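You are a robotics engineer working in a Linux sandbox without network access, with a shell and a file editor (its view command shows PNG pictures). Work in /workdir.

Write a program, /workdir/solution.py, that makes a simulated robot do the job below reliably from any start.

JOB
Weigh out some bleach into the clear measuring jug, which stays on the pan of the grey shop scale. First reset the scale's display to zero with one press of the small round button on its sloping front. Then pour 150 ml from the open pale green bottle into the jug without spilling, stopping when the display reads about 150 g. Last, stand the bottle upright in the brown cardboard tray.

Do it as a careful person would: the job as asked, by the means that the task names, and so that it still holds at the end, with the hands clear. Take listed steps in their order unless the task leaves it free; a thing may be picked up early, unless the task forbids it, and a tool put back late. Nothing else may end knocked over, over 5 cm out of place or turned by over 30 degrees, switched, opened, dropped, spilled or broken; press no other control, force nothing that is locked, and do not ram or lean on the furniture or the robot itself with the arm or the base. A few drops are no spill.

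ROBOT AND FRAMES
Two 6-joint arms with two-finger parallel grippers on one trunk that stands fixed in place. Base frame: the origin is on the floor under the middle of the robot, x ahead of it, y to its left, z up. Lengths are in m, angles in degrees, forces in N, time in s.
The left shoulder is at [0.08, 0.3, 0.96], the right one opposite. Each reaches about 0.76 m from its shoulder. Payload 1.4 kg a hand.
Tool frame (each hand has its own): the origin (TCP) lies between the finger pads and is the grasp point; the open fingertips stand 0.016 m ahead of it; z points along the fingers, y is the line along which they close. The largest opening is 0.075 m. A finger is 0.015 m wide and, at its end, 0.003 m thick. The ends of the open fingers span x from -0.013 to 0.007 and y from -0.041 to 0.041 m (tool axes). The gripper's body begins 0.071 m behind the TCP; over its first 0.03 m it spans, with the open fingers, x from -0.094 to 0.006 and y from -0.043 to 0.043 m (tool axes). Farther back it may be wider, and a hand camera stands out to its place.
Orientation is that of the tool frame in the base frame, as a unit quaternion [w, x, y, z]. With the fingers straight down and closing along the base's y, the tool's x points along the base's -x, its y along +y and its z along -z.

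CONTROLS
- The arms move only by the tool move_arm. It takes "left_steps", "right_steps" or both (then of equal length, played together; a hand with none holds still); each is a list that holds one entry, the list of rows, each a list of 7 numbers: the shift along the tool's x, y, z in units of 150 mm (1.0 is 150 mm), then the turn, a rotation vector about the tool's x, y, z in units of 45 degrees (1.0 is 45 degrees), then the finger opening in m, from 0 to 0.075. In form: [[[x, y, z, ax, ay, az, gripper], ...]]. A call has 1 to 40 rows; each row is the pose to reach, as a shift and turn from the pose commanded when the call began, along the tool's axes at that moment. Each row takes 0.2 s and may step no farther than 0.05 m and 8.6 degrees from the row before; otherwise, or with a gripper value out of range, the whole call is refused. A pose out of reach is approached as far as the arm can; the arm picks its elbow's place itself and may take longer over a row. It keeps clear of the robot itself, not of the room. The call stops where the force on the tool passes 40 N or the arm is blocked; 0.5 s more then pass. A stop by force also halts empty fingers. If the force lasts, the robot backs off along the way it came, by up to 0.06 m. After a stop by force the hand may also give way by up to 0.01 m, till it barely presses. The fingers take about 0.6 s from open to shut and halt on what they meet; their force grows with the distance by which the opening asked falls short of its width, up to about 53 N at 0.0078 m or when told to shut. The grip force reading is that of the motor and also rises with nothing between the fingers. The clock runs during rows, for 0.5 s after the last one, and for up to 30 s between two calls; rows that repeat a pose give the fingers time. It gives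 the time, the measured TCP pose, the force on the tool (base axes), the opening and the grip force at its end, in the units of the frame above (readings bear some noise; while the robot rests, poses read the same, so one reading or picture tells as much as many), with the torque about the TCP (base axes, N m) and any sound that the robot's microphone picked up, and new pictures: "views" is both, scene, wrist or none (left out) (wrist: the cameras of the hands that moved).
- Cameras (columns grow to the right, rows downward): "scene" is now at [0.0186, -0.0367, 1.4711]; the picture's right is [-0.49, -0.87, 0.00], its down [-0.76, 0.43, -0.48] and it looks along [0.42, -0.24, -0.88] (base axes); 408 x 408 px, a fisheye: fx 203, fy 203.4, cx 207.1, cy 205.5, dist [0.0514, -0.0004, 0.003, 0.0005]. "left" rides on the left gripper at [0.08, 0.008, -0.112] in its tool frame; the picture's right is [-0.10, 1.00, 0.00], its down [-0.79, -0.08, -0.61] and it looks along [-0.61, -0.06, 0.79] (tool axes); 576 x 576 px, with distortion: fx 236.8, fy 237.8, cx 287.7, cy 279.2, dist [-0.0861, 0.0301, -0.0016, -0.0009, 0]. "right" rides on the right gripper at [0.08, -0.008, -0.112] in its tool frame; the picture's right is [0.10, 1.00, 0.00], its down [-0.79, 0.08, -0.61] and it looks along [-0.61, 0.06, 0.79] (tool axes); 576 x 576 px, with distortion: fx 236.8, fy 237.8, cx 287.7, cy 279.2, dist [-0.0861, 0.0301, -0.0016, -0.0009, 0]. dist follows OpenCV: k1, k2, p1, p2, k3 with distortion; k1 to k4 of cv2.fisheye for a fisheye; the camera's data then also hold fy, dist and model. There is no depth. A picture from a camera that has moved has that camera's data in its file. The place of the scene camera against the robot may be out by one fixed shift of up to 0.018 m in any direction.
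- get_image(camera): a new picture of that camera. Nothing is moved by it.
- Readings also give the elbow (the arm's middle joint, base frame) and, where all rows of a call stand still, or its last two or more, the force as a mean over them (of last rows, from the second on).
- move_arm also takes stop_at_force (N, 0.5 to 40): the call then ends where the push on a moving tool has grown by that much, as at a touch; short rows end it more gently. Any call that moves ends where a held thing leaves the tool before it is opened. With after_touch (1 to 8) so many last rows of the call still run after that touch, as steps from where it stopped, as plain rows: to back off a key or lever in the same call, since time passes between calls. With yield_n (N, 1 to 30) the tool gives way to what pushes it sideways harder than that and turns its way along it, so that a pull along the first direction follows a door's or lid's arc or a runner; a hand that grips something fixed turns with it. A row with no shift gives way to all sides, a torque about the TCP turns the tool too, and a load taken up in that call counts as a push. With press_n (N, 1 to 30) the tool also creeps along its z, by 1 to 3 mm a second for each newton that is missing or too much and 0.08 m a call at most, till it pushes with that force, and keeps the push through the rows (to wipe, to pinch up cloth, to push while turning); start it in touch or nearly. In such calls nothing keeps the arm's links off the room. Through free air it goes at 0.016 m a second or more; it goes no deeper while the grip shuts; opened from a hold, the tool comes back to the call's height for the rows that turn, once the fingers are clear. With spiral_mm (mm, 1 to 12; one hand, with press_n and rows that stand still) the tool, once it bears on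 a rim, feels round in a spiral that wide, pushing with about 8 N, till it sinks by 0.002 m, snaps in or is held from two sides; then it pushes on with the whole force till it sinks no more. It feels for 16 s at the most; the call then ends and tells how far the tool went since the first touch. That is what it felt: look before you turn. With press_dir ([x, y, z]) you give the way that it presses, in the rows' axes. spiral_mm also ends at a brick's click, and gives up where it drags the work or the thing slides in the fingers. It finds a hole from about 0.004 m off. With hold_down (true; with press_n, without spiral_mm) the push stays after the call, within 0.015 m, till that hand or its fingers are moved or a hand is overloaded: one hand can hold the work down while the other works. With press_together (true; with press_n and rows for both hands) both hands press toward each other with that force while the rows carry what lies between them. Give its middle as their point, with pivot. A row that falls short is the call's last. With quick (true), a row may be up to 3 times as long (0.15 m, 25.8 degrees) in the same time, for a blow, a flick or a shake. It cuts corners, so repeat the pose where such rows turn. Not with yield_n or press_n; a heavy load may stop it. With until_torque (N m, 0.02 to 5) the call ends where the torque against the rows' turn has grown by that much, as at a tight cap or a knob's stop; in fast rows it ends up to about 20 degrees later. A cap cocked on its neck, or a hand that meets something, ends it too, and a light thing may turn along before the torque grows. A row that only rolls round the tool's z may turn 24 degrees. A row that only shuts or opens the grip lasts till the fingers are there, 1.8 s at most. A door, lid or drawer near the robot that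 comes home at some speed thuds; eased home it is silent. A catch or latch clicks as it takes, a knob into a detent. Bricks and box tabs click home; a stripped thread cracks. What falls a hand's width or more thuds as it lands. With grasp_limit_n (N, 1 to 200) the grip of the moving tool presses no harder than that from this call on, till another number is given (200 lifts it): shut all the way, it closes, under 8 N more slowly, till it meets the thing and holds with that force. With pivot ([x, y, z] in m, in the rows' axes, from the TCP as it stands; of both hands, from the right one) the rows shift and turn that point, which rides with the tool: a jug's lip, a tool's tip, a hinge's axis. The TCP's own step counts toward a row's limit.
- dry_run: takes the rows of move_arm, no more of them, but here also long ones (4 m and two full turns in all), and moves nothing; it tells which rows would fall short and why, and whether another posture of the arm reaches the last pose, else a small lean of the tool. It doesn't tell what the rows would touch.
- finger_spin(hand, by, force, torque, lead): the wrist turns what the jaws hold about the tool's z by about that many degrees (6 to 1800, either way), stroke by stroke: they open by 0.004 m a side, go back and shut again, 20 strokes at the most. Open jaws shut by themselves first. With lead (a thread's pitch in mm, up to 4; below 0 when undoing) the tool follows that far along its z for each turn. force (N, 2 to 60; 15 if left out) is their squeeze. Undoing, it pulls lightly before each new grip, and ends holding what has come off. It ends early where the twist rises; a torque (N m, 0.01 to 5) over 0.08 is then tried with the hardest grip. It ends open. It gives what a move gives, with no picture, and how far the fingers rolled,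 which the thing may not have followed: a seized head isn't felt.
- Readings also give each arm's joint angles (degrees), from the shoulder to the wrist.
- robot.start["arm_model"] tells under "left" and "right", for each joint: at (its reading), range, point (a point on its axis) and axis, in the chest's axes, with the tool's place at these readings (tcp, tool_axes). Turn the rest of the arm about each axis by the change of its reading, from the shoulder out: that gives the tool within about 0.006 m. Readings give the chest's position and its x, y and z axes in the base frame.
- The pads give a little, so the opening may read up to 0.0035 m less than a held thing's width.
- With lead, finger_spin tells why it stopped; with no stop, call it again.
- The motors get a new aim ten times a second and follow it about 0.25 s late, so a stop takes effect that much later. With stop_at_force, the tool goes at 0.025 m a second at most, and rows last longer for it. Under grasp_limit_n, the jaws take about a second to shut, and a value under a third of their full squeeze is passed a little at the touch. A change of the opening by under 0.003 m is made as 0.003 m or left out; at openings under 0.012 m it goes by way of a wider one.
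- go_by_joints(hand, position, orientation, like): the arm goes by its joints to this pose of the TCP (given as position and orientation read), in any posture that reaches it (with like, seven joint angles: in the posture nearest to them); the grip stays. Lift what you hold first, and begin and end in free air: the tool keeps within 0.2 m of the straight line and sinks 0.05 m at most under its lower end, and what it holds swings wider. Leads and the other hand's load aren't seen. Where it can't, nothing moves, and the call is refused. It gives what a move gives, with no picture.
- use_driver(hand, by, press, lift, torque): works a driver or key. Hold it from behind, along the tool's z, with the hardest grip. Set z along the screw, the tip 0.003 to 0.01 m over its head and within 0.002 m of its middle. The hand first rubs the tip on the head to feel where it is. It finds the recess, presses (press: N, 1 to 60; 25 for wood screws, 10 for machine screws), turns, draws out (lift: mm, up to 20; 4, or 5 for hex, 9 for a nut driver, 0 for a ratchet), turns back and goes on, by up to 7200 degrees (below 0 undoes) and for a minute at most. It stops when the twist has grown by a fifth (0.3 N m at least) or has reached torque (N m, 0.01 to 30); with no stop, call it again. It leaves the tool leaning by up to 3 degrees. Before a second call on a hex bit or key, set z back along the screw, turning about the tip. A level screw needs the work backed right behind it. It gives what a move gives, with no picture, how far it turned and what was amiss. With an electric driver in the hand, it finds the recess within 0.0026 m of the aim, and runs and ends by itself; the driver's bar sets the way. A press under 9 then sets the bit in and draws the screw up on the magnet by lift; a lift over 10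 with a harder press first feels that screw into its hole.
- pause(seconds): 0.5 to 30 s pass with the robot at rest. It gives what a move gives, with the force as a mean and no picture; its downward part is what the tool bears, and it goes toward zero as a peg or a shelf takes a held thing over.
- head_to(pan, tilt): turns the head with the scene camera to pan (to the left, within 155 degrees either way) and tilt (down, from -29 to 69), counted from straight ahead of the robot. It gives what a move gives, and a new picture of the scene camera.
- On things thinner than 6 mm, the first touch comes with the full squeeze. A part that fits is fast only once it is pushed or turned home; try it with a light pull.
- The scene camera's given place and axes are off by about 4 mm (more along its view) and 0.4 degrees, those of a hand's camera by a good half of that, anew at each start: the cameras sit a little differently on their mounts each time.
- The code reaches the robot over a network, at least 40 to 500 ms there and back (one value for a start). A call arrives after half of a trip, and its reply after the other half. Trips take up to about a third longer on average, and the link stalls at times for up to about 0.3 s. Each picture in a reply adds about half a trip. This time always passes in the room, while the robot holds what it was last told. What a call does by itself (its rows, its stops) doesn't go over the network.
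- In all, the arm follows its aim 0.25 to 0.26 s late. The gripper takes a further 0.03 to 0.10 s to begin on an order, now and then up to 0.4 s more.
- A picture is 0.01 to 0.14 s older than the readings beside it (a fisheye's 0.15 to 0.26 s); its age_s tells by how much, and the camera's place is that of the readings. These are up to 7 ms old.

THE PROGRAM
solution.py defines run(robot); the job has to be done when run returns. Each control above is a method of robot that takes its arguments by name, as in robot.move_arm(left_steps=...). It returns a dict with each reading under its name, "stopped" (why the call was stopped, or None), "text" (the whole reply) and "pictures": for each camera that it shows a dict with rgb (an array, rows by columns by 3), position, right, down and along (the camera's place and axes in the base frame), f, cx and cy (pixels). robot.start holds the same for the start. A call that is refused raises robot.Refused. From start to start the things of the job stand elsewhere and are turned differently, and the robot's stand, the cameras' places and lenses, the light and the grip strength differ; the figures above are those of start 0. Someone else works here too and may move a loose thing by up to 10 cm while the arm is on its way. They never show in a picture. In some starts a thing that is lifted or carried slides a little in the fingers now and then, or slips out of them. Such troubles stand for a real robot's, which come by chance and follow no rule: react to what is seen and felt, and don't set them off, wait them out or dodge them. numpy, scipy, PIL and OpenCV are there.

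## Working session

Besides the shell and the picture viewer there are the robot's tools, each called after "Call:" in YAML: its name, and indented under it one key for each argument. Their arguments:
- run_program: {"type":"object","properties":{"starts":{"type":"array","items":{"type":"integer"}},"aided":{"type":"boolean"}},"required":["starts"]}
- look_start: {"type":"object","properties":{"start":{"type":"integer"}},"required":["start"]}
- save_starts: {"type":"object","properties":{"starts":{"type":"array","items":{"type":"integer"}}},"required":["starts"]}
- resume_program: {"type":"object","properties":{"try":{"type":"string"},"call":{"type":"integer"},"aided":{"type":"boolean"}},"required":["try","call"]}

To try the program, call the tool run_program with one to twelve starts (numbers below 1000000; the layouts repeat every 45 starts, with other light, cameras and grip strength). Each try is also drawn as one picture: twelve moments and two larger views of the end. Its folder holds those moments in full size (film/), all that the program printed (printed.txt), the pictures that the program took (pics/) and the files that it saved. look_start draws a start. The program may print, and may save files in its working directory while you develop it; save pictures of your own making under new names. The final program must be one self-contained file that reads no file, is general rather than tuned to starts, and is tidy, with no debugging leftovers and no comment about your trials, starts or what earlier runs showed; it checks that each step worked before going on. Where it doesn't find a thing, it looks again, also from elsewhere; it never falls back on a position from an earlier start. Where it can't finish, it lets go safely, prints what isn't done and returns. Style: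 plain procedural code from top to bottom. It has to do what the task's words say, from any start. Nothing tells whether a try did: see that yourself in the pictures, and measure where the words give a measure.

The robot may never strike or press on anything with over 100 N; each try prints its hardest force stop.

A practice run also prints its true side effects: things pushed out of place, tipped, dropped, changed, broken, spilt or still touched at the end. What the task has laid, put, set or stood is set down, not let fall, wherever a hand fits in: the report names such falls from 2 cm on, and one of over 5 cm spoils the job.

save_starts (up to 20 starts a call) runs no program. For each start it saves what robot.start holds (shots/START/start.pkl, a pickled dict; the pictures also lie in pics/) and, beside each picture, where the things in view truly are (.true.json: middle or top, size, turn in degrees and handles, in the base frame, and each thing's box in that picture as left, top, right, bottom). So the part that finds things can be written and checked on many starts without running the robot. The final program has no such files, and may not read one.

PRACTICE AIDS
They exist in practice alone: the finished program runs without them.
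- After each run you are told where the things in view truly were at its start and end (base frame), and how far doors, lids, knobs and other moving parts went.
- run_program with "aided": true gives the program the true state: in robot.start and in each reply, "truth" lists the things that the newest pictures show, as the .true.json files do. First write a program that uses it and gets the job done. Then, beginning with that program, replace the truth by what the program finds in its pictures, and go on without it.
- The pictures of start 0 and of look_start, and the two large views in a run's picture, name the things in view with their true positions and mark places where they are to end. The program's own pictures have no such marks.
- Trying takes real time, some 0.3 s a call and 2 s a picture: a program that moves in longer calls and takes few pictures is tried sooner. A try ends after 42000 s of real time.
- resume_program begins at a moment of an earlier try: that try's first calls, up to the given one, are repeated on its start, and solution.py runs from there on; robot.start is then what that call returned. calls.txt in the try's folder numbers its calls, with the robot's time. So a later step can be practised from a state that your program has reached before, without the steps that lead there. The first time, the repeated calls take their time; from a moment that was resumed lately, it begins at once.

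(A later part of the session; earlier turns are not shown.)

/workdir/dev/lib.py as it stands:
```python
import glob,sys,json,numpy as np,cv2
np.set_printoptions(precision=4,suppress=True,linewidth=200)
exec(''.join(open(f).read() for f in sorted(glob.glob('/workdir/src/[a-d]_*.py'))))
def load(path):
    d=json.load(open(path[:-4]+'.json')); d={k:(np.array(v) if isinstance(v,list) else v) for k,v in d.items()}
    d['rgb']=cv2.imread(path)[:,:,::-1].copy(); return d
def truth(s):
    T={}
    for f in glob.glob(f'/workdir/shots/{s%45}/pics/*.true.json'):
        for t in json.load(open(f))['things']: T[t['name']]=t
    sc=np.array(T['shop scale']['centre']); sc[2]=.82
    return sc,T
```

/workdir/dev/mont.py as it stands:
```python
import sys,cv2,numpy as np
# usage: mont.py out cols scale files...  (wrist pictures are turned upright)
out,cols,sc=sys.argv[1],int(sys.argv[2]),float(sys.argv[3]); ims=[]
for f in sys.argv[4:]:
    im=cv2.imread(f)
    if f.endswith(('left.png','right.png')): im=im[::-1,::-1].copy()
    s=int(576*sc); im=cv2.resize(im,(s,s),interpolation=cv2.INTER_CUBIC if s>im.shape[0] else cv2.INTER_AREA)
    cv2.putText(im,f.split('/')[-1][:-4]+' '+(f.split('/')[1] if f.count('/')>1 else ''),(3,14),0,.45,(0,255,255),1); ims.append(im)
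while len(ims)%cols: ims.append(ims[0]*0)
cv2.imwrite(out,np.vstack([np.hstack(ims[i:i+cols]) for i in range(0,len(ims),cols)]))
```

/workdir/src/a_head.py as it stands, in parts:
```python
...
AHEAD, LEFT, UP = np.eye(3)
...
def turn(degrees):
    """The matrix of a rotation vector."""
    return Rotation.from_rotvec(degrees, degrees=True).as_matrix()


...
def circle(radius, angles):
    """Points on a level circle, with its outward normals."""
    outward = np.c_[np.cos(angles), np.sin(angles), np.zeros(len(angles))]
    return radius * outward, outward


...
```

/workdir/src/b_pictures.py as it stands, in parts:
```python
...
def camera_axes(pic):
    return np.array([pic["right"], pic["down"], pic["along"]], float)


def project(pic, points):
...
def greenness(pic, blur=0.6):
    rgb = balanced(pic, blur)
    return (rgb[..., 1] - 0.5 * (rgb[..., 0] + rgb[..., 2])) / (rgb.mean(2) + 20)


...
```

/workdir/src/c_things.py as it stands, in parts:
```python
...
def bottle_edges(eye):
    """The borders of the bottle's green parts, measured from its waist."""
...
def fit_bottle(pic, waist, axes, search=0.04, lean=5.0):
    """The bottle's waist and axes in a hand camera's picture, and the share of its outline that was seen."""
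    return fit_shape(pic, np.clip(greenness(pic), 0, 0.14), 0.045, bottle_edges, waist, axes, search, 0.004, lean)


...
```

View /workdir/runs/011_start20/film.png

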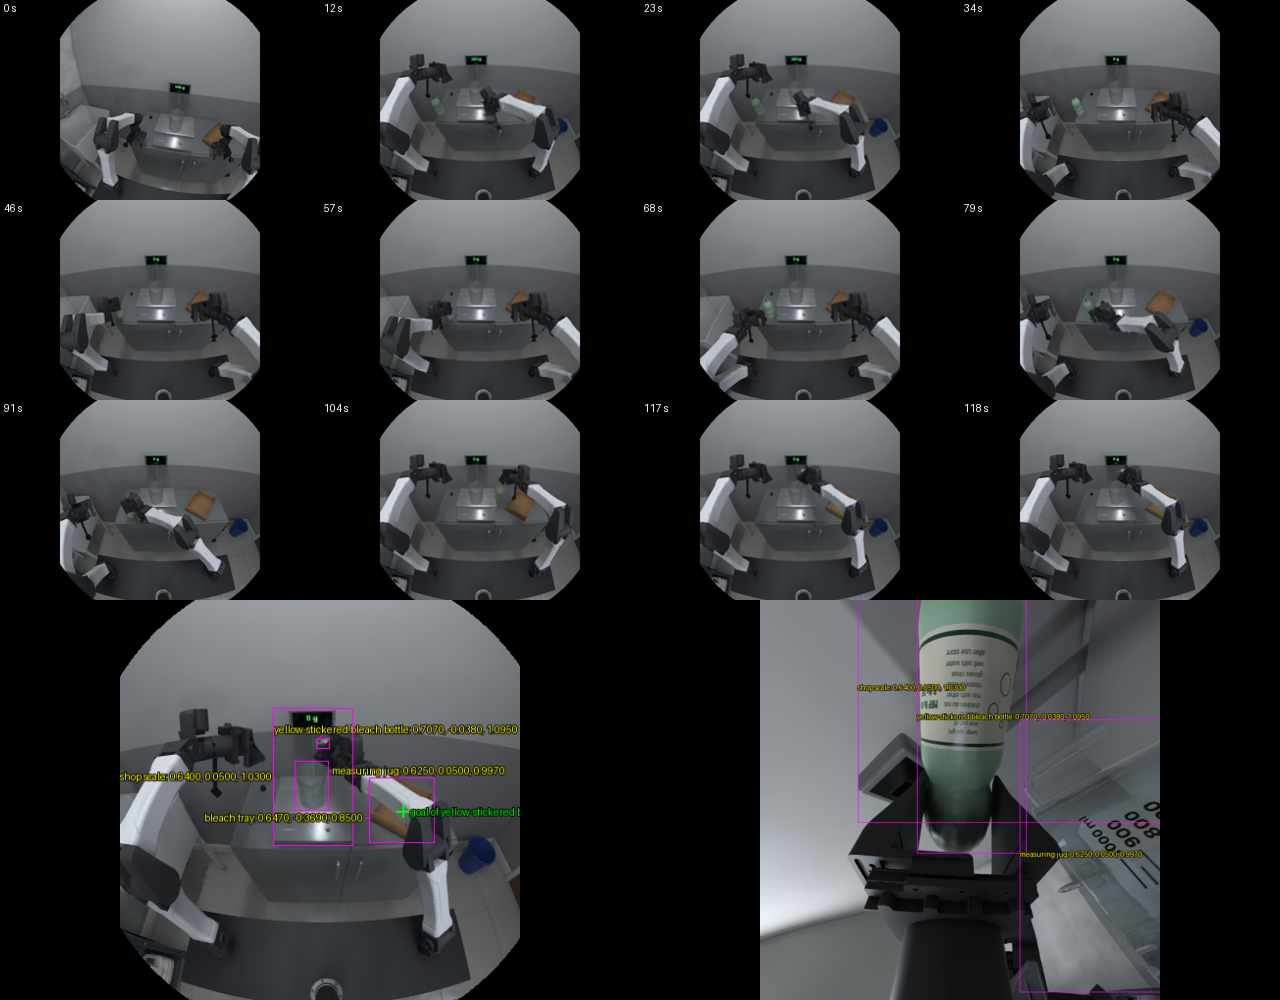

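```bash
cd /workdir && for s in 2 33; do grep -E "^(button|bottle|stands|scale|tray)" runs/011_start$s/printed.txt; ls runs/011_start$s/pics | grep -E "left.png" | tr '\n' ' '; echo; done; ls runs/011_start20/pics | grep left.png | tr '\n' ' '; python3 dev/mont.py tmp/a.png 3 1 $(for s in 2 33 20; do ls runs/011_start$s/pics/*left.png | tail -3; done)
```

```text
scale [ 0.6549 -0.045   0.8169] 0.8645123362541198
button [ 0.4901 -0.1101  0.8891] 1.0
button [ 0.489  -0.1105  0.8879] 1.0
button [ 0.4925 -0.1107  0.8859] 0.92
button error [-0.0184 -0.0057  0.003 ] gap -0.006
bottle in scene [0.7009 0.235  0.9279] 0.56
bottle [0.6827 0.2222 0.957 ] [-0.0236 -0.0573  0.9981] 0.91
bottle [0.6788 0.2225 0.9565] [-0.0131 -0.0603  0.9981] 0.99
bottle [0.6797 0.2225 0.9544] [-0.0186 -0.0583  0.9981] 0.97
stands [0.5202 0.1673 0.958 ] [-0.026  -0.0439  0.9987] 0.84
bottle in scene [0.5369 0.183  0.9279] 0.55
bottle [0.5153 0.1782 0.9383] [0.0436 0.0171 0.9989] 0.83
bottle [0.5151 0.1777 0.9374] [0.0445 0.0171 0.9989] 0.93
bottle [0.5168 0.177  0.9383] [0.0402 0.0102 0.9991] 0.94
tray (array([ 0.6899, -0.365 ,  0.8169]), np.float64(21.000000000000004)) 0.84
000_left.png 004_left.png 026_left.png 031_left.png 035_left.png 037_left.png 039_left.png 045_left.png 066_left.png 069_left.png 096_left.png 102_left.png 106_left.png 
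scale [0.6674 0.0065 0.8235] 0.8598645925521851
button [ 0.5277 -0.0559  0.9046] 1.0
button [ 0.5335 -0.057   0.9006] 1.0
button [ 0.5379 -0.0557  0.8963] 0.88
button error [ 0.0145 -0.0022  0.0068] gap -0.012000000000000002
bottle in scene [0.7594 0.2345 0.9345] 0.6
bottle [0.7713 0.2222 0.8926] [ 0.0522 -0.0036  0.9986] 0.76
bottle [0.784  0.223  0.8965] [ 0.1586 -0.0271  0.987 ] 0.95
bottle [0.7791 0.2262 0.908 ] [ 0.1423 -0.0221  0.9896] 0.93
stands [0.4971 0.2244 0.8988] [-0.0191 -0.0075  0.9998] 0.76
bottle in scene [0.4814 0.2325 0.9345] 0.52
bottle [0.4907 0.2329 0.9561] [-0.0868  0.0001  0.9962] 0.9
bottle [0.4894 0.2298 0.9541] [-0.0933 -0.0061  0.9956] 0.95
bottle [0.4893 0.2297 0.9531] [-0.096  -0.0124  0.9953] 0.98
tray (array([ 0.7674, -0.3485,  0.8235]), np.float64(6.000000000000002)) 0.93
000_left.png 004_left.png 026_left.png 031_left.png 034_left.png 036_left.png 039_left.png 044_left.png 065_left.png 068_left.png 095_left.png 101_left.png 107_left.png 
000_left.png 004_left.png 029_left.png 033_left.png 035_left.png 038_left.png 040_left.png 045_left.png 064_left.png 068_left.png 094_left.png 099_left.png 104_left.png 
```

View /workdir/tmp/a.png

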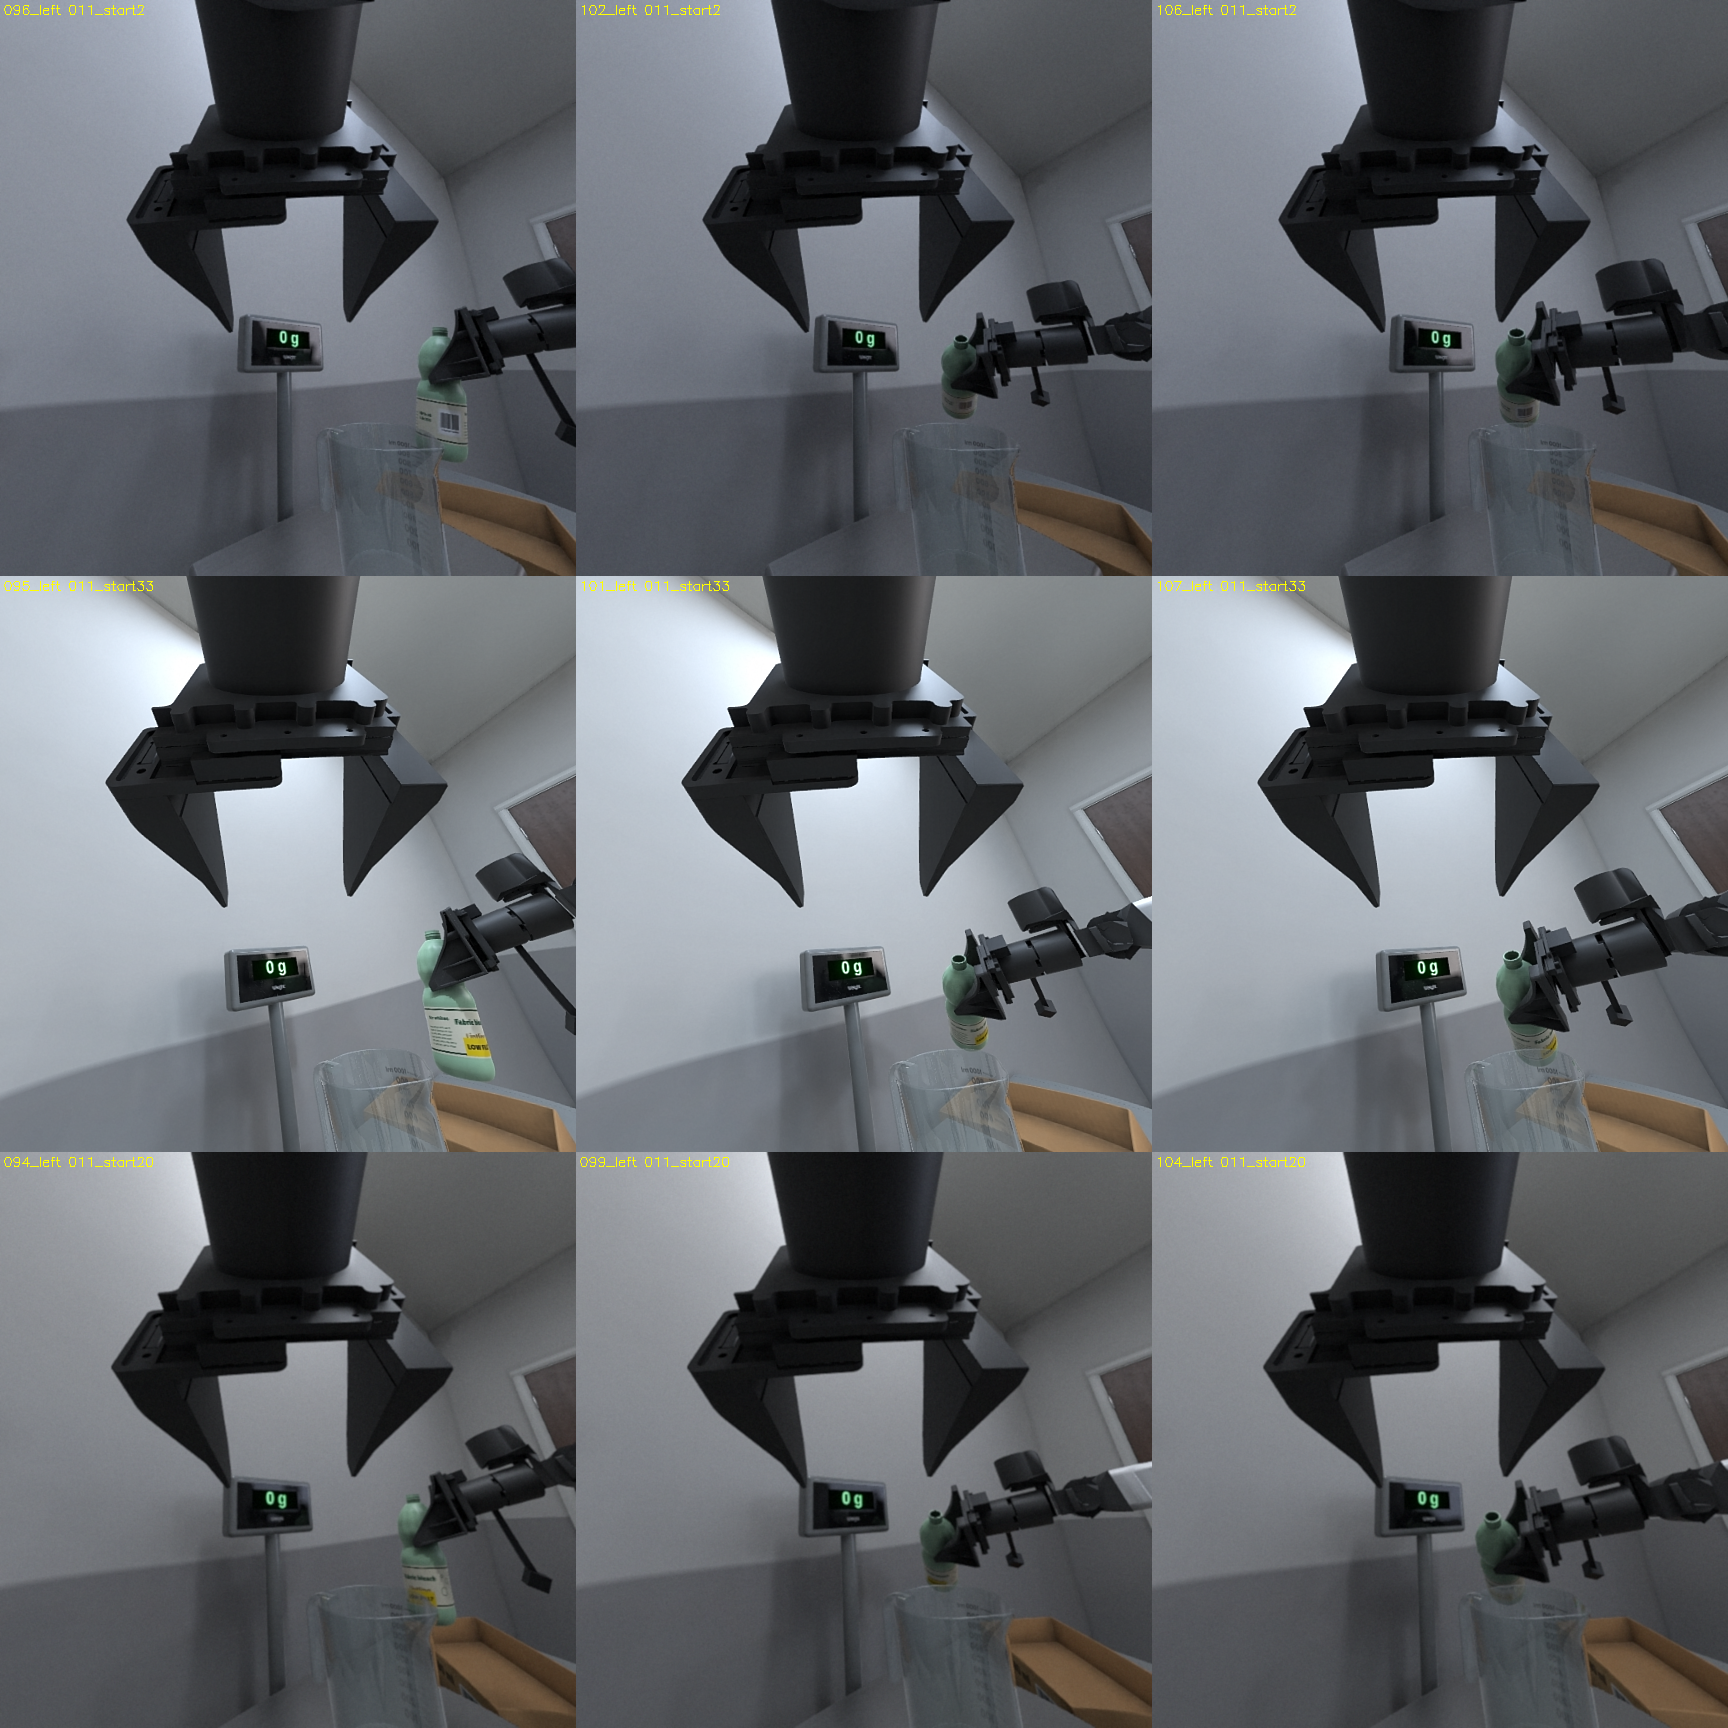

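```bash
cd /workdir && cut -c1-200 runs/011_start33/printed.txt | sed -n '28,105p'; cut -c1-200 runs/011_start2/printed.txt | sed -n '28,85p'
```

```text
bottle in scene [0.7594 0.2345 0.9345] 0.6
26 l t 37.0 p [0.617 0.251 0.978] lag [-3.  4. -1.] [-0.1  0.7  0.5] al [0. 0. 0. 0. 0. 0.] F [-5.  1. -1.] w 0.075  
   TRUTH bleach cap [0.85, 0.27, 0.83] tilt 0 yaw 0.0
bottle [0.7713 0.2222 0.8926] [ 0.0522 -0.0036  0.9986] 0.76
28 l t 39.9 p [0.679 0.233 0.898] lag [-3.  3.  1.] [0.2 0.7 0. ] al [0. 0. 0. 0. 0. 0.] F [-6.  2.  1.] w 0.075  
bottle [0.784  0.223  0.8965] [ 0.1586 -0.0271  0.987 ] 0.95
30 l t 41.7 p [0.724 0.229 0.91 ] lag [-1.  0.  4.] [-0.3 -0.5  0.2] al [0. 0. 0. 0. 0. 0.] F [-11.   1.   0.] w 0.075  
bottle [0.7791 0.2262 0.908 ] [ 0.1423 -0.0221  0.9896] 0.93
32 l t 43.8 p [0.778 0.225 0.915] lag [-1. -1.  7.] [-0.1 -0.5  0.5] al [0. 0. 0. 0. 0. 0.] F [-11.   0.  -0.] w 0.075  
33 l t 44.5 p [0.779 0.225 0.909] lag [-1. -2.  7.] [-0.3 -0.6  0.2] al [ 1.  1. -6.  0.  0. -0.] F [-15.   1.   0.] w 0.075  
35 l t 46.5 p [0.78  0.225 0.909] lag [ 0. -2.  7.] [-0.1 -0.9  0.1] al [ 1.  1. -6.  0.  0. -0.] F [-3. -0.  1.] w 0.0674  
   TRUTH yellow-stickered bleach bottle [0.768, 0.229, 0.921] tilt 2 yaw -80.0
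36 l t 48.7 p [0.774 0.225 0.912] lag [ -7.  -0. -41.] [0.4 4.7 0.1] al [ 1.  1. 19. -0. -3. -0.] F [ 9. -1. -4.] w 0.0674  
   TRUTH yellow-stickered bleach bottle [0.775, 0.229, 0.944] tilt 2 yaw -80.0
37 l t 50.2 p [0.775 0.225 0.936] lag [-11.  -1. -37.] [ 0.6  5.9 -0. ] al [ 6.  1. 39. -0. -5. -0.] F [-9.  1. -3.] w 0.0672  
   TRUTH yellow-stickered bleach bottle [0.757, 0.24, 0.93] tilt 4 yaw -80.0
39 l t 51.4 p [0.764 0.238 0.921] lag [-12.  -1. -57.] [0.5 7.9 0.2] al [ 6.  1. 39. -0. -5. -0.] F [20. -3. -4.] w 0.0672  
   TRUTH yellow-stickered bleach bottle [0.49, 0.229, 0.966] tilt 2 yaw -83.0
40 l t 55.8 p [0.515 0.228 0.946] lag [-13.   4. -32.] [1.2 6.5 0.1] al [ 6.  1. 39. -0. -5. -0.] F [ 7. -0. -4.] w 0.0596  
   TRUTH yellow-stickered bleach bottle [0.496, 0.226, 0.967] tilt 3 yaw -83.0
41 l t 56.8 p [0.522 0.224 0.947] lag [-13.   4. -24.] [ 1.4  5.6 -0.2] al [13. -3. 32. -1. -6. -0.] F [0. 1. 0.] w 0.0596  
   TRUTH yellow-stickered bleach bottle [0.495, 0.226, 0.958] tilt 2 yaw -83.0
42 l t 57.8 p [0.521 0.224 0.938] lag [-14.   4. -25.] [ 1.4  6.  -0.2] al [13. -3. 54. -1. -6. -0.] F [1. 0. 0.] w 0.0596  
   TRUTH yellow-stickered bleach bottle [0.493, 0.227, 0.951] tilt 2 yaw -83.0
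43 l t 58.8 p [0.519 0.225 0.931] lag [-13.   4. -24.] [0.8 5.3 0.1] al [10. -3. 46. -1. -5. -0.] F [ 1.  1. -2.] w 0.0596  
   TRUTH yellow-stickered bleach bottle [0.492, 0.226, 0.942] tilt 1 yaw -83.0
44 l t 59.8 p [0.518 0.224 0.923] lag [-14.   3. -25.] [0.9 5.8 0. ] al [ 9. -2. 38. -1. -5. -0.] F [ 0. -0. -1.] w 0.0596  
   TRUTH yellow-stickered bleach bottle [0.493, 0.226, 0.933] tilt 1 yaw -83.0
45 l t 60.8 p [0.518 0.224 0.913] lag [-14.   3. -26.] [0.9 6.  0. ] al [10. -2. 30. -1. -5. -0.] F [-0.  1. -1.] w 0.0596  
   TRUTH yellow-stickered bleach bottle [0.493, 0.226, 0.925] tilt 1 yaw -83.0
46 l t 61.8 p [0.519 0.224 0.906] lag [-14.   3. -26.] [1.  6.1 0. ] al [10. -3. 22. -1. -5. -0.] F [-1.  0. -1.] w 0.0596  
   TRUTH yellow-stickered bleach bottle [0.494, 0.226, 0.92] tilt 1 yaw -83.0
47 l t 62.8 p [0.519 0.224 0.9  ] lag [-13.   3. -23.] [0.9 5.7 0. ] al [10. -3. 14. -1. -5. -0.] F [0. 1. 2.] w 0.0596  
48 l t 63.8 p [0.521 0.224 0.899] lag [-10.   3. -16.] [ 0.7  3.8 -0. ] al [ 9. -2.  6. -1. -5. -0.] F [-0.  2. -1.] w 0.0596  
49 l t 64.8 p [0.522 0.224 0.9  ] lag [-6.  2. -8.] [0.3 2.2 0. ] al [ 6. -2. -2. -1. -3. -0.] F [ 2. -2. -1.] w 0.0596  
   TRUTH yellow-stickered bleach bottle [0.497, 0.225, 0.92] tilt 3 yaw -83.0
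50 l t 65.8 p [0.523 0.223 0.899] lag [-3.  1. -0.] [ 0.1  0.5 -0.1] al [  3.  -1. -10.  -0.  -2.  -0.] F [-2.  0.  0.] w 0.0596  
51 l t 66.8 p [0.524 0.224 0.899] lag [1. 1. 7.] [-0.2 -1.1  0.2] al [  0.  -0. -18.  -0.  -0.  -0.] F [-1.  0.  2.] w 0.0596  
   TRUTH yellow-stickered bleach bottle [0.502, 0.224, 0.92] tilt 5 yaw -83.0
52 l t 67.9 p [0.528 0.224 0.898] lag [ 6.  0. 15.] [-0.5 -2.4  0.2] al [  0.  -0. -26.  -0.  -0.  -0.] F [-2. -0.  2.] w 0.0596  
53 l t 69.0 p [0.53  0.223 0.899] lag [ 2. -1.  5.] [-0.4 -1.5  0.1] al [0. 0. 0. 0. 0. 0.] F [-1.  1. -4.] w 0.0596  
54 l t 70.8 p [0.528 0.224 0.897] lag [ 0. -0.  2.] [-0.1 -0.8  0.1] al [0. 0. 0. 0. 0. 0.] F [-1.  0. -2.] w 0.0748  
56 l t 73.1 p [0.472 0.233 0.906] lag [4. 0. 3.] [-0.1 -0.6 -0. ] al [0. 0. 0. 0. 0. 0.] F [ 3. -0. -2.] w 0.0748  
57 l t 74.5 p [0.396 0.244 0.947] lag [-3.  1. -2.] [ 0.3  0.1 -0.1] al [0. 0. 0. 0. 0. 0.] F [-2. -0. -3.] w 0.0748  
stands [0.4971 0.2244 0.8988] [-0.0191 -0.0075  0.9998] 0.76
59 l t 77.8 p [0.33  0.45  1.078] lag [-0. -1. -2.] [ 0.  -0.2  0.2] al [0. 0. 0. 0. 0. 0.] F [-0. -2. -4.] w 0.0748  
bottle in scene [0.4814 0.2325 0.9345] 0.52
61 r t 82.8 p [0.396 0.12  0.981] lag [ 1. -3.  1.] [-0.1  0.3 -0.8] al [0. 0. 0. 0. 0. 0.] F [-1. -4.  0.] w 0.0748  
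bottle [0.4907 0.2329 0.9561] [-0.0868  0.0001  0.9962] 0.9
63 r t 85.0 p [0.433 0.16  0.955] lag [-2. -3.  4.] [-0.2  0.5 -0. ] al [0. 0. 0. 0. 0. 0.] F [-3. -5.  1.] w 0.0748  
64 r t 85.8 p [0.434 0.161 0.949] lag [-2. -3.  1.] [-0.3  0.8 -0.1] al [ 2.  3. -3.  0. -0.  0.] F [-4. -4.  1.] w 0.0748  
bottle [0.4894 0.2298 0.9541] [-0.0933 -0.0061  0.9956] 0.95
66 r t 87.2 p [0.454 0.184 0.953] lag [-0. -2.  6.] [ 0.7 -0.1 -0.1] al [ 2.  3. -3.  0. -0.  0.] F [-4. -4.  1.] w 0.0748  
bottle [0.4893 0.2297 0.9531] [-0.096  -0.0124  0.9953] 0.98
68 r t 89.3 p [0.491 0.231 0.957] lag [-0. -1.  7.] [ 0.8 -0.3 -0. ] al [ 2.  3. -3.  0. -0.  0.] F [-6. -7.  1.] w 0.0748  
70 r t 91.2 p [0.491 0.232 0.958] lag [ 0. -0.  8.] [ 0.8 -0.3  0.1] al [ 2.  3. -3.  0. -0.  0.] F [-2. -2.  1.] w 0.0622  
   TRUTH yellow-stickered bleach bottle [0.498, 0.221, 0.92] tilt 4 yaw -82.0
71 r t 93.6 p [0.489 0.229 0.961] lag [ -3.  -5. -44.] [-4.2  3.6 -0.2] al [ 2.  3. 22.  3. -3.  0.] F [-1. -2. -5.] w 0.0619  
72 r t 94.8 p [0.49  0.228 0.963] lag [ -4.  -9. -61.] [-6.5  5.5 -0.2] al [ 3.  5. 41.  4. -4.  0.] F [-1. -2. -7.] w 0.0619  
   TRUTH yellow-stickered bleach bottle [0.502, 0.225, 0.94] tilt 4 yaw -82.0
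73 r t 96.0 p [0.493 0.233 0.981] lag [ -2.  -8. -60.] [-6.7  5.7 -0.2] al [ 4.  9. 59.  6. -5.  0.] F [-0. -1. -5.] w 0.0619  
tray (array([ 0.7674, -0.3485,  0.8235]), np.float64(6.000000000000002)) 0.93
   TRUTH yellow-stickered bleach bottle [0.475, 0.235, 1.03] tilt 5 yaw -82.0
76 r t 99.7 p [0.467 0.24  1.072] lag [  2.  -0. -65.] [-6.9  5.3  0.1] al [ 4.  9. 59.  6. -5.  0.] F [-3. -6. -8.] w 0.0619  
   TRUTH yellow-stickered bleach bottle [0.464, -0.003, 1.088] tilt 3 yaw -108.0
77 r t 103.5 p [ 0.46  -0.004  1.123] lag [ -2.   1. -40.] [-4.8  5.1  0.4] al [ 4.  9. 59.  6. -5.  0.] F [ 1.  1. -4.] w 0.0619  
   TRUTH yellow-stickered bleach bottle [0.628, -0.178, 1.114] tilt 11 yaw -107.0
78 r t 107.3 p [ 0.627 -0.181  1.144] lag [ -2.  -1. -38.] [-1.3  6.4 -0.2] al [ 4.  9. 59.  6. -5.  0.] F [-6.  0. -6.] w 0.0615  
79 l t 111.5 p [0.548 0.178 1.204] lag [0. 1. 1.] [ 0.  -0.2  0.6] al [0. 0. 0. 0. 0. 0.] F [-8.  1. -8.] w 0.0748  
   TRUTH yellow-stickered bleach bottle [0.735, -0.165, 1.123] tilt 36 yaw -105.0
81 r t 115.8 p [ 0.726 -0.155  1.154] lag [  1.  -2. -48.] [-0.   8.3 -0.1] al [ 4.  9. 59.  6. -5.  0.] F [-9. -2. -7.] w 0.0615  
   TRUTH yellow-stickered bleach bottle [0.737, -0.169, 1.087] tilt 40 yaw -104.0
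82 r t 116.8 p [ 0.728 -0.157  1.119] lag [  8.   2. -72.] [-0.8 10.6 -0.2] al [-0.  3. 49.  1. -8.  0.] F [12.  3. -1.] w 0.0615  
   TRUTH yellow-stickered bleach bottle [0.733, -0.17, 1.116] tilt 42 yaw -105.0
83 r t 118.2 p [ 0.723 -0.16   1.148] lag [  9.   2. -65.] [-0.5  9.8 -0. ] al [ -7.  -1.  70.   1. -10.   0.] F [ 6.  1. -4.] w 0.0615  
   TRUTH yellow-stickered bleach bottle [0.731, -0.17, 1.11] tilt 42 yaw -105.0
84 r t 119.0 p [ 0.72  -0.162  1.141] lag [  9.   1. -67.] [-0.4  9.8  0.1] al [ -9.  -2.  65.   1. -10.   0.] F [-1.  0. -5.] w 0.0615  
   TRUTH yellow-stickered bleach bottle [0.699, -0.082, 1.115] tilt 42 yaw -104.0
bottle in scene [0.7009 0.235  0.9279] 0.56
26 l t 34.4 p [0.559 0.252 0.973] lag [-3.  2.  0.] [-0.   0.3  0.6] al [0. 0. 0. 0. 0. 0.] F [-2.  0.  3.] w 0.075  
bottle [0.6827 0.2222 0.957 ] [-0.0236 -0.0573  0.9981] 0.91
28 l t 36.0 p [0.592 0.231 0.961] lag [-1. -0.  5.] [-0.4 -0.3  0.1] al [0. 0. 0. 0. 0. 0.] F [-3.  0.  2.] w 0.075  
29 l t 36.8 p [0.593 0.232 0.955] lag [-1.  0.  4.] [-0.2  0.   0. ] al [ 1.  0. -5.  0.  0. -0.] F [-2.  2.  1.] w 0.075  
bottle [0.6788 0.2225 0.9565] [-0.0131 -0.0603  0.9981] 0.99
31 l t 38.0 p [0.618 0.228 0.955] lag [-2. -1.  3.] [-0.4 -0.7 -0.2] al [ 1.  0. -5.  0.  0. -0.] F [-8.  2.  1.] w 0.075  
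bottle [0.6797 0.2225 0.9544] [-0.0186 -0.0583  0.9981] 0.97
   TRUTH yellow-stickered bleach bottle [0.682, 0.226, 0.92] tilt 0 yaw 42.0
33 l t 39.9 p [0.679 0.222 0.955] lag [-1. -0.  5.] [-0.4 -0.7  0.2] al [ 1.  0. -5.  0.  0. -0.] F [-8.  1.  1.] w 0.075  
35 l t 41.8 p [0.68  0.222 0.956] lag [-1. -0.  6.] [-0.3 -0.7  0.2] al [ 1.  0. -5.  0.  0. -0.] F [-2.  0.  1.] w 0.0611  
   TRUTH yellow-stickered bleach bottle [0.674, 0.224, 0.922] tilt 3 yaw 42.0
36 l t 43.9 p [0.674 0.224 0.96 ] lag [ -7.   1. -41.] [0.6 5.6 0.3] al [ 1.  0. 20. -0. -4. -0.] F [ 4. -1. -7.] w 0.0611  
   TRUTH yellow-stickered bleach bottle [0.675, 0.224, 0.928] tilt 3 yaw 42.0
37 l t 45.1 p [0.675 0.222 0.966] lag [-10.   1. -54.] [1.2 7.8 0.1] al [ 6. -1. 39. -1. -5. -0.] F [ 4. -0. -4.] w 0.0611  
   TRUTH yellow-stickered bleach bottle [0.679, 0.224, 0.935] tilt 2 yaw 42.0
38 l t 46.2 p [0.679 0.222 0.973] lag [-11.   1. -59.] [1.5 8.9 0.1] al [10. -1. 52. -1. -8. -0.] F [-0.  0. -4.] w 0.0611  
   TRUTH yellow-stickered bleach bottle [0.673, 0.224, 0.95] tilt 1 yaw 42.0
40 l t 47.1 p [0.672 0.222 0.989] lag [ -8.   1. -49.] [1.3 7.9 0.1] al [10. -1. 52. -1. -8. -0.] F [ 8. -0. -4.] w 0.0611  
   TRUTH yellow-stickered bleach bottle [0.514, 0.178, 0.961] tilt 1 yaw 33.0
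41 l t 50.2 p [0.512 0.174 0.998] lag [ -7.   4. -40.] [1.8 7.3 0.2] al [10. -1. 52. -1. -8. -0.] F [ 7. -0. -3.] w 0.0611  
   TRUTH yellow-stickered bleach bottle [0.511, 0.176, 0.957] tilt 1 yaw 33.0
42 l t 51.2 p [0.51  0.172 0.994] lag [ -8.   4. -33.] [2.  6.4 0.1] al [ 7. -3. 41. -2. -7. -0.] F [ 3. -0. -2.] w 0.0611  
43 l t 52.1 p [0.51  0.172 0.992] lag [ -8.   3. -28.] [ 2.2  5.5 -0.1] al [ 8. -4. 34. -2. -7. -0.] F [-0.  2. -1.] w 0.0611  
   TRUTH yellow-stickered bleach bottle [0.511, 0.176, 0.946] tilt 1 yaw 33.0
44 l t 53.1 p [0.509 0.172 0.982] lag [ -8.   4. -30.] [ 2.3  5.9 -0.2] al [ 8. -4. 56. -2. -7. -0.] F [ 1.  0. -1.] w 0.0611  
   TRUTH yellow-stickered bleach bottle [0.51, 0.176, 0.94] tilt 1 yaw 33.0
45 l t 54.0 p [0.508 0.172 0.976] lag [ -8.   4. -28.] [ 2.2  5.5 -0.1] al [ 7. -3. 48. -2. -6. -0.] F [ 1.  0. -2.] w 0.0611  
   TRUTH yellow-stickered bleach bottle [0.508, 0.177, 0.931] tilt 1 yaw 33.0
46 l t 55.0 p [0.507 0.173 0.967] lag [ -9.   4. -29.] [ 2.1  5.7 -0.1] al [ 6. -3. 40. -2. -5. -0.] F [ 0. -1. -1.] w 0.0611  
   TRUTH yellow-stickered bleach bottle [0.508, 0.177, 0.923] tilt 1 yaw 33.0
47 l t 56.0 p [0.507 0.173 0.959] lag [ -9.   4. -28.] [ 2.2  5.9 -0.1] al [ 7. -3. 32. -2. -6. -0.] F [ 0.  1. -2.] w 0.0611  
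   TRUTH yellow-stickered bleach bottle [0.511, 0.176, 0.921] tilt 1 yaw 33.0
48 l t 56.9 p [0.509 0.172 0.956] lag [ -7.   3. -23.] [ 1.9  4.9 -0.2] al [ 6. -3. 24. -2. -5. -0.] F [ 1.  0. -0.] w 0.0611  
49 l t 57.9 p [0.509 0.172 0.956] lag [ -6.   2. -15.] [ 1.2  3.3 -0.2] al [ 5. -2. 16. -1. -4. -0.] F [-0.  1. -2.] w 0.0611  
50 l t 58.8 p [0.509 0.172 0.956] lag [-4.  2. -8.] [ 0.7  1.6 -0.1] al [ 3. -2.  8. -1. -3. -0.] F [0. 1. 2.] w 0.0611  
51 l t 59.9 p [0.509 0.172 0.956] lag [-2.  1. -0.] [ 0.2  0.2 -0.1] al [ 2. -1.  0. -0. -1. -0.] F [-2.  0.  2.] w 0.0611  
52 l t 60.8 p [0.51  0.172 0.955] lag [0. 0. 7.] [-0.2 -1.3 -0.2] al [ 0. -0. -8. -0. -0. -0.] F [-3.  1.  2.] w 0.0611  
   TRUTH yellow-stickered bleach bottle [0.516, 0.174, 0.921] tilt 1 yaw 33.0
53 l t 61.8 p [0.514 0.171 0.955] lag [ 4. -1. 15.] [-0.6 -2.4  0. ] al [  0.  -0. -16.  -0.  -0.  -0.] F [-2.  1.  2.] w 0.0611  
54 l t 62.7 p [0.516 0.17  0.956] lag [ 2. -1.  5.] [-0.3 -1.5 -0.1] al [0. 0. 0. 0. 0. 0.] F [-2. -0. -2.] w 0.0611  
55 l t 64.5 p [0.514 0.171 0.951] lag [0. 0. 0.] [ 0.1 -0.2  0. ] al [0. 0. 0. 0. 0. 0.] F [-1.  0. -2.] w 0.075  
   TRUTH bleach cap [0.8, 0.22, 0.83] tilt 0 yaw 0.0
57 l t 66.5 p [0.458 0.185 0.961] lag [ 2. -0.  1.] [ 0.1 -0.3 -0.2] al [0. 0. 0. 0. 0. 0.] F [ 3. -2. -1.] w 0.075  
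58 l t 67.8 p [0.387 0.202 1.   ] lag [-1.  0. -5.] [ 0.3  0.3 -0.1] al [0. 0. 0. 0. 0. 0.] F [ 0. -0. -3.] w 0.075  
stands [0.5202 0.1673 0.958 ] [-0.026  -0.0439  0.9987] 0.84
60 l t 71.2 p [0.33  0.448 1.079] lag [-0. -2. -1.] [ 0.4 -0.1 -0.1] al [0. 0. 0. 0. 0. 0.] F [-2. -2. -2.] w 0.075  
bottle in scene [0.5369 0.183  0.9279] 0.55
62 r t 76.0 p [0.437 0.079 0.972] lag [-1. -4. -1.] [-0.2  0.5 -0.3] al [0. 0. 0. 0. 0. 0.] F [-4. -4. -1.] w 0.0749  
bottle [0.5153 0.1782 0.9383] [0.0436 0.0171 0.9989] 0.83
64 r t 77.7 p [0.452 0.112 0.947] lag [-0. -2.  5.] [-0.1 -0.2 -0. ] al [0. 0. 0. 0. 0. 0.] F [-2. -3.  1.] w 0.0749  
65 r t 78.5 p [0.452 0.114 0.943] lag [-1. -1.  5.] [-0.1 -0.4  0.1] al [ 0.  2. -4.  0.  0.  0.] F [-2. -3.  2.] w 0.0749  
bottle [0.5151 0.1777 0.9374] [0.0445 0.0171 0.9989] 0.93
67 r t 79.8 p [0.473 0.134 0.942] lag [-0. -2.  6.] [ 0.5 -0.7 -0.1] al [ 0.  2. -4.  0.  0.  0.] F [-2. -3. -0.] w 0.0749  
bottle [0.5168 0.177  0.9383] [0.0402 0.0102 0.9991] 0.94
   TRUTH yellow-stickered bleach bottle [0.517, 0.177, 0.92] tilt 0 yaw 37.0
69 r t 81.7 p [0.515 0.178 0.94 ] lag [-2. -1.  6.] [ 0.3 -0.7 -0.3] al [ 0.  2. -4.  0.  0.  0.] F [-6. -5.  0.] w 0.0749  
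71 r t 83.5 p [0.516 0.178 0.94 ] lag [-1. -0.  6.] [ 0.4 -0.6 -0.2] al [ 0.  2. -4.  0.  0.  0.] F [-4. -3.  0.] w 0.061  
```

```bash
cd /workdir && python3 dev/mont.py tmp/a.png 4 0.75 runs/011_start33/pics/{031,034,036,039,044,065,068}_left.png $(ls runs/011_start33/pics/*right.png | tail -3 | head -2) runs/011_start2/pics/{039,045,066}_left.png; cat runs/011_start33/calls.txt | sed -n '36,50p' | cut -c1-200
```

```text
36 48.7 s move_arm
37 50.2 s move_arm
38 50.3 s get_image
39 51.4 s move_arm
40 55.8 s move_arm
41 56.8 s move_arm
42 57.8 s move_arm
43 58.8 s move_arm
44 59.8 s move_arm
45 60.8 s move_arm
46 61.8 s move_arm
47 62.8 s move_arm
48 63.8 s move_arm
49 64.8 s move_arm
50 65.8 s move_arm
```

View /workdir/tmp/a.png

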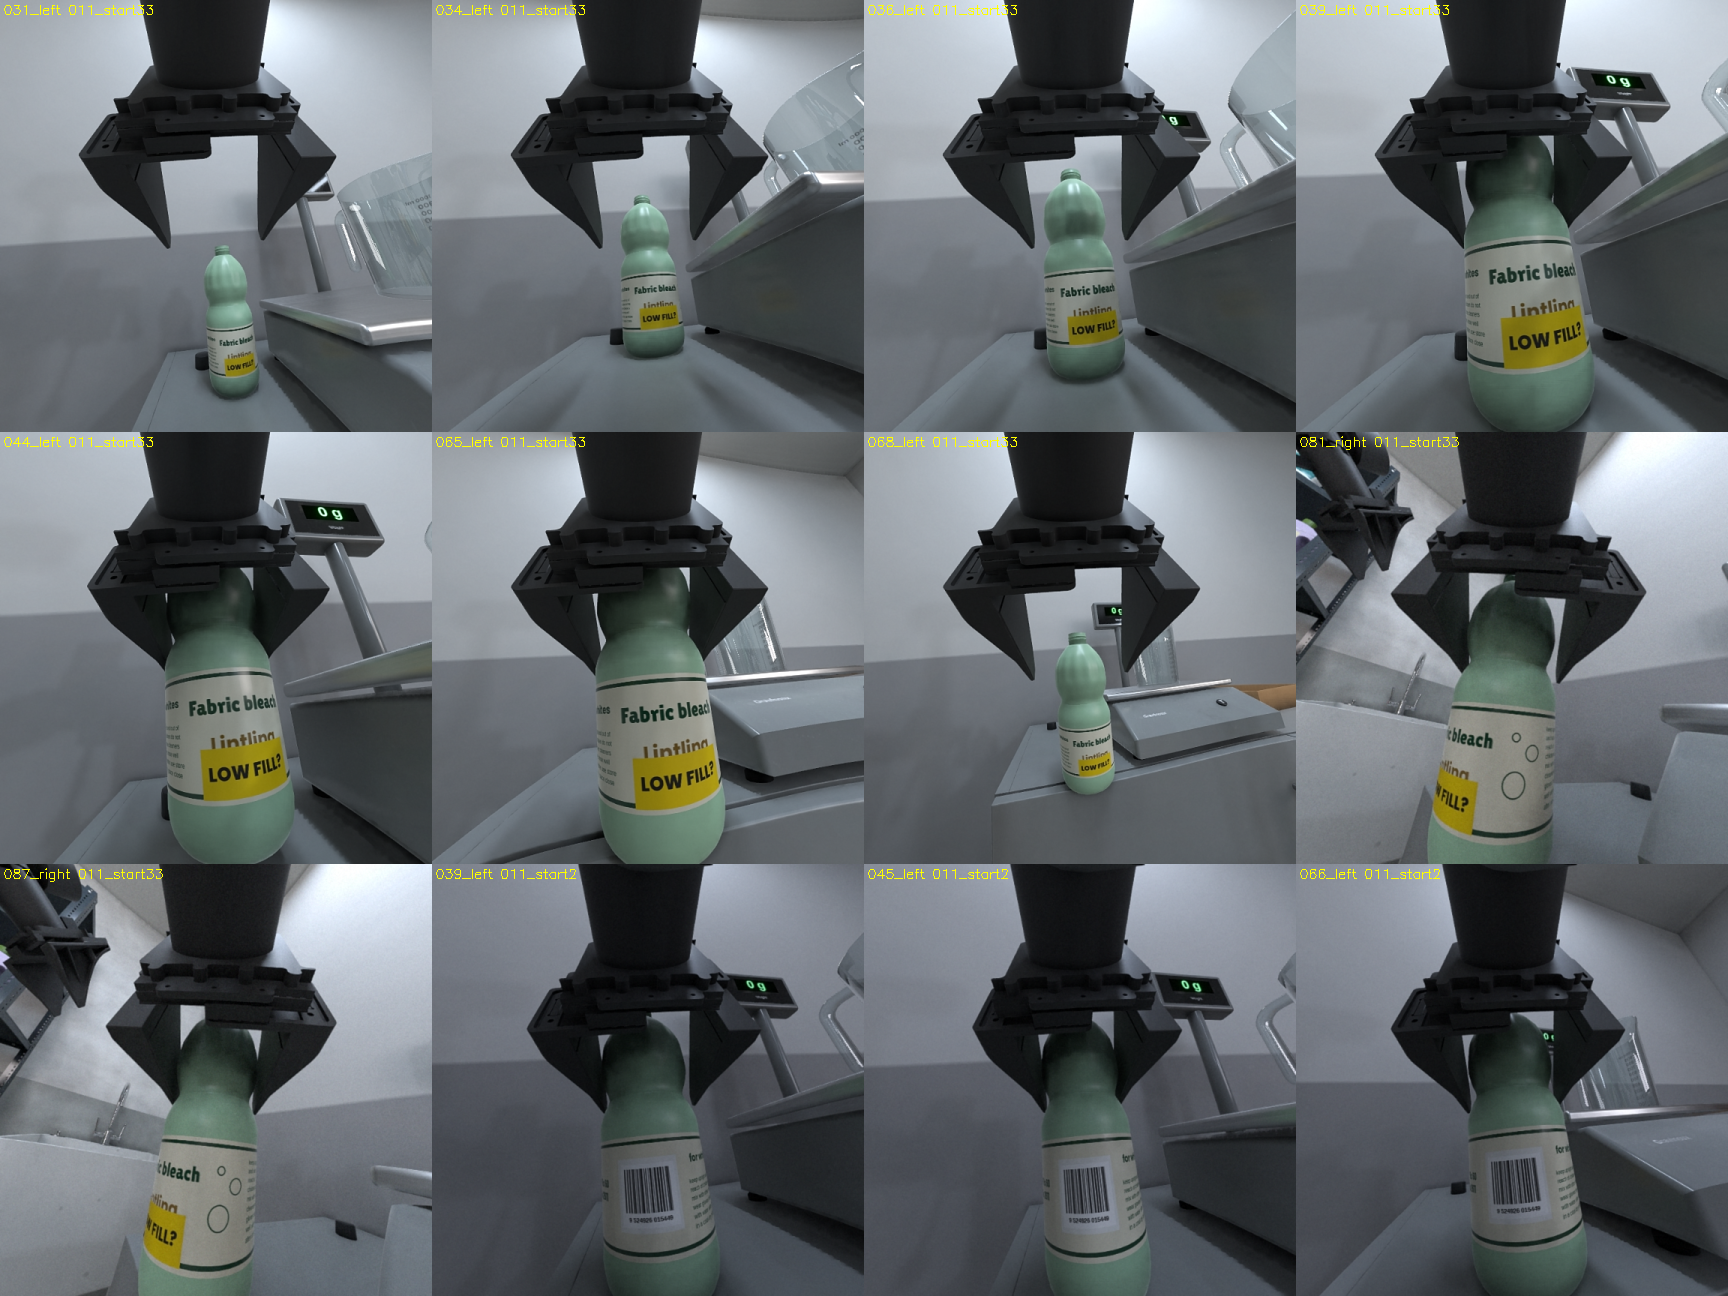

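```bash
cd /workdir
cat > tmp/t11.py <<'E'
exec(open('/workdir/dev/lib.py').read())
ims=[]
for f,h in [('runs/011_start33/pics/036_left.png',.06),('runs/011_start33/pics/039_left.png',0),('runs/011_start2/pics/037_left.png',.06),('runs/011_start2/pics/039_left.png',0),('runs/011_start33/pics/081_right.png',0),('runs/011_start20/pics/038_left.png',0)]:
    pic=load(f)
    C=camera_axes(pic); sgn=1 if 'left' in f else -1
    Ct=np.array([[-0.10*sgn,1,0],[-.79,-.08*sgn,-.61],[-.61,-.06*sgn,.79]]); Ct=Rotation.from_matrix(Ct).as_matrix()
    R=C.T@Ct; p=pic['position']-R@[.08,.008*sgn,-.112]
    up=R@turn(-(90+15)*LEFT)
    w,a,q=fit_bottle(pic,p+h*up[:,0],up,.02)
    print(f,((w-p)@R*1000).round(1),(a[:,2]@R).round(3),q)
    pts,n=bottle_edges((pic['position']-w)@a); px=project(pic,w+pts@a.T)
    g=np.clip(greenness(pic),0,.14)/.14*255
    for base in (pic['rgb'][:,:,::-1].copy(),cv2.cvtColor(g.astype(np.uint8),cv2.COLOR_GRAY2BGR)):
        im=cv2.resize(base,None,fx=1.6,fy=1.6)
        for u,v in (px+.5)*1.6: cv2.circle(im,(int(u),int(v)),1,(0,0,255),-1)
        ims.append(im[::-1,::-1][260:,320:640])
cv2.imwrite('tmp/a.png',np.vstack([np.hstack(ims[:6]),np.hstack(ims[6:])]))
ims=[]
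for s in (2,33,20):
    pic=load(f'runs/011_start{s}/pics/004_left.png'); im=pic['rgb'][::-1,::-1,::-1][290:,180:480].astype(float)
    im=np.clip((im-np.percentile(im,1))/(np.percentile(im,97)-np.percentile(im,1)),0,1)*255
    g=greenness(pic,1.2)[::-1,::-1][290:,180:480]
    ims.append(np.vstack([cv2.resize(im,None,fx=2,fy=2,interpolation=cv2.INTER_CUBIC),cv2.resize(np.dstack([np.clip(g*3000+100,0,255)]*3).astype(float),None,fx=2,fy=2)]))
cv2.imwrite('tmp/b.png',np.hstack(ims))
E
python3 tmp/t11.py
```

```text
runs/011_start33/pics/036_left.png [-18.8   2.1  51.1] [-0.964 -0.003 -0.264] 0.9431818181818182
runs/011_start33/pics/039_left.png [ -7.9  -1.7 -15.2] [-0.955 -0.001 -0.298] 0.45454545454545453
runs/011_start2/pics/037_left.png [-13.9   0.3  59.9] [-0.966 -0.002 -0.257] 0.9659090909090909
runs/011_start2/pics/039_left.png [2.1 1.4 5.4] [-0.964 -0.002 -0.267] 0.6136363636363636
runs/011_start33/pics/081_right.png [5.9 2.8 0.8] [-0.967  0.008 -0.253] 0.6363636363636364
runs/011_start20/pics/038_left.png [-14.8  -0.1  61.4] [-0.965 -0.006 -0.262] 0.9545454545454546[ WARN:0@1.266] global loadsave.cpp:1063 imwrite_ Unsupported depth image for selected encoder is fallbacked to CV_8U.
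```

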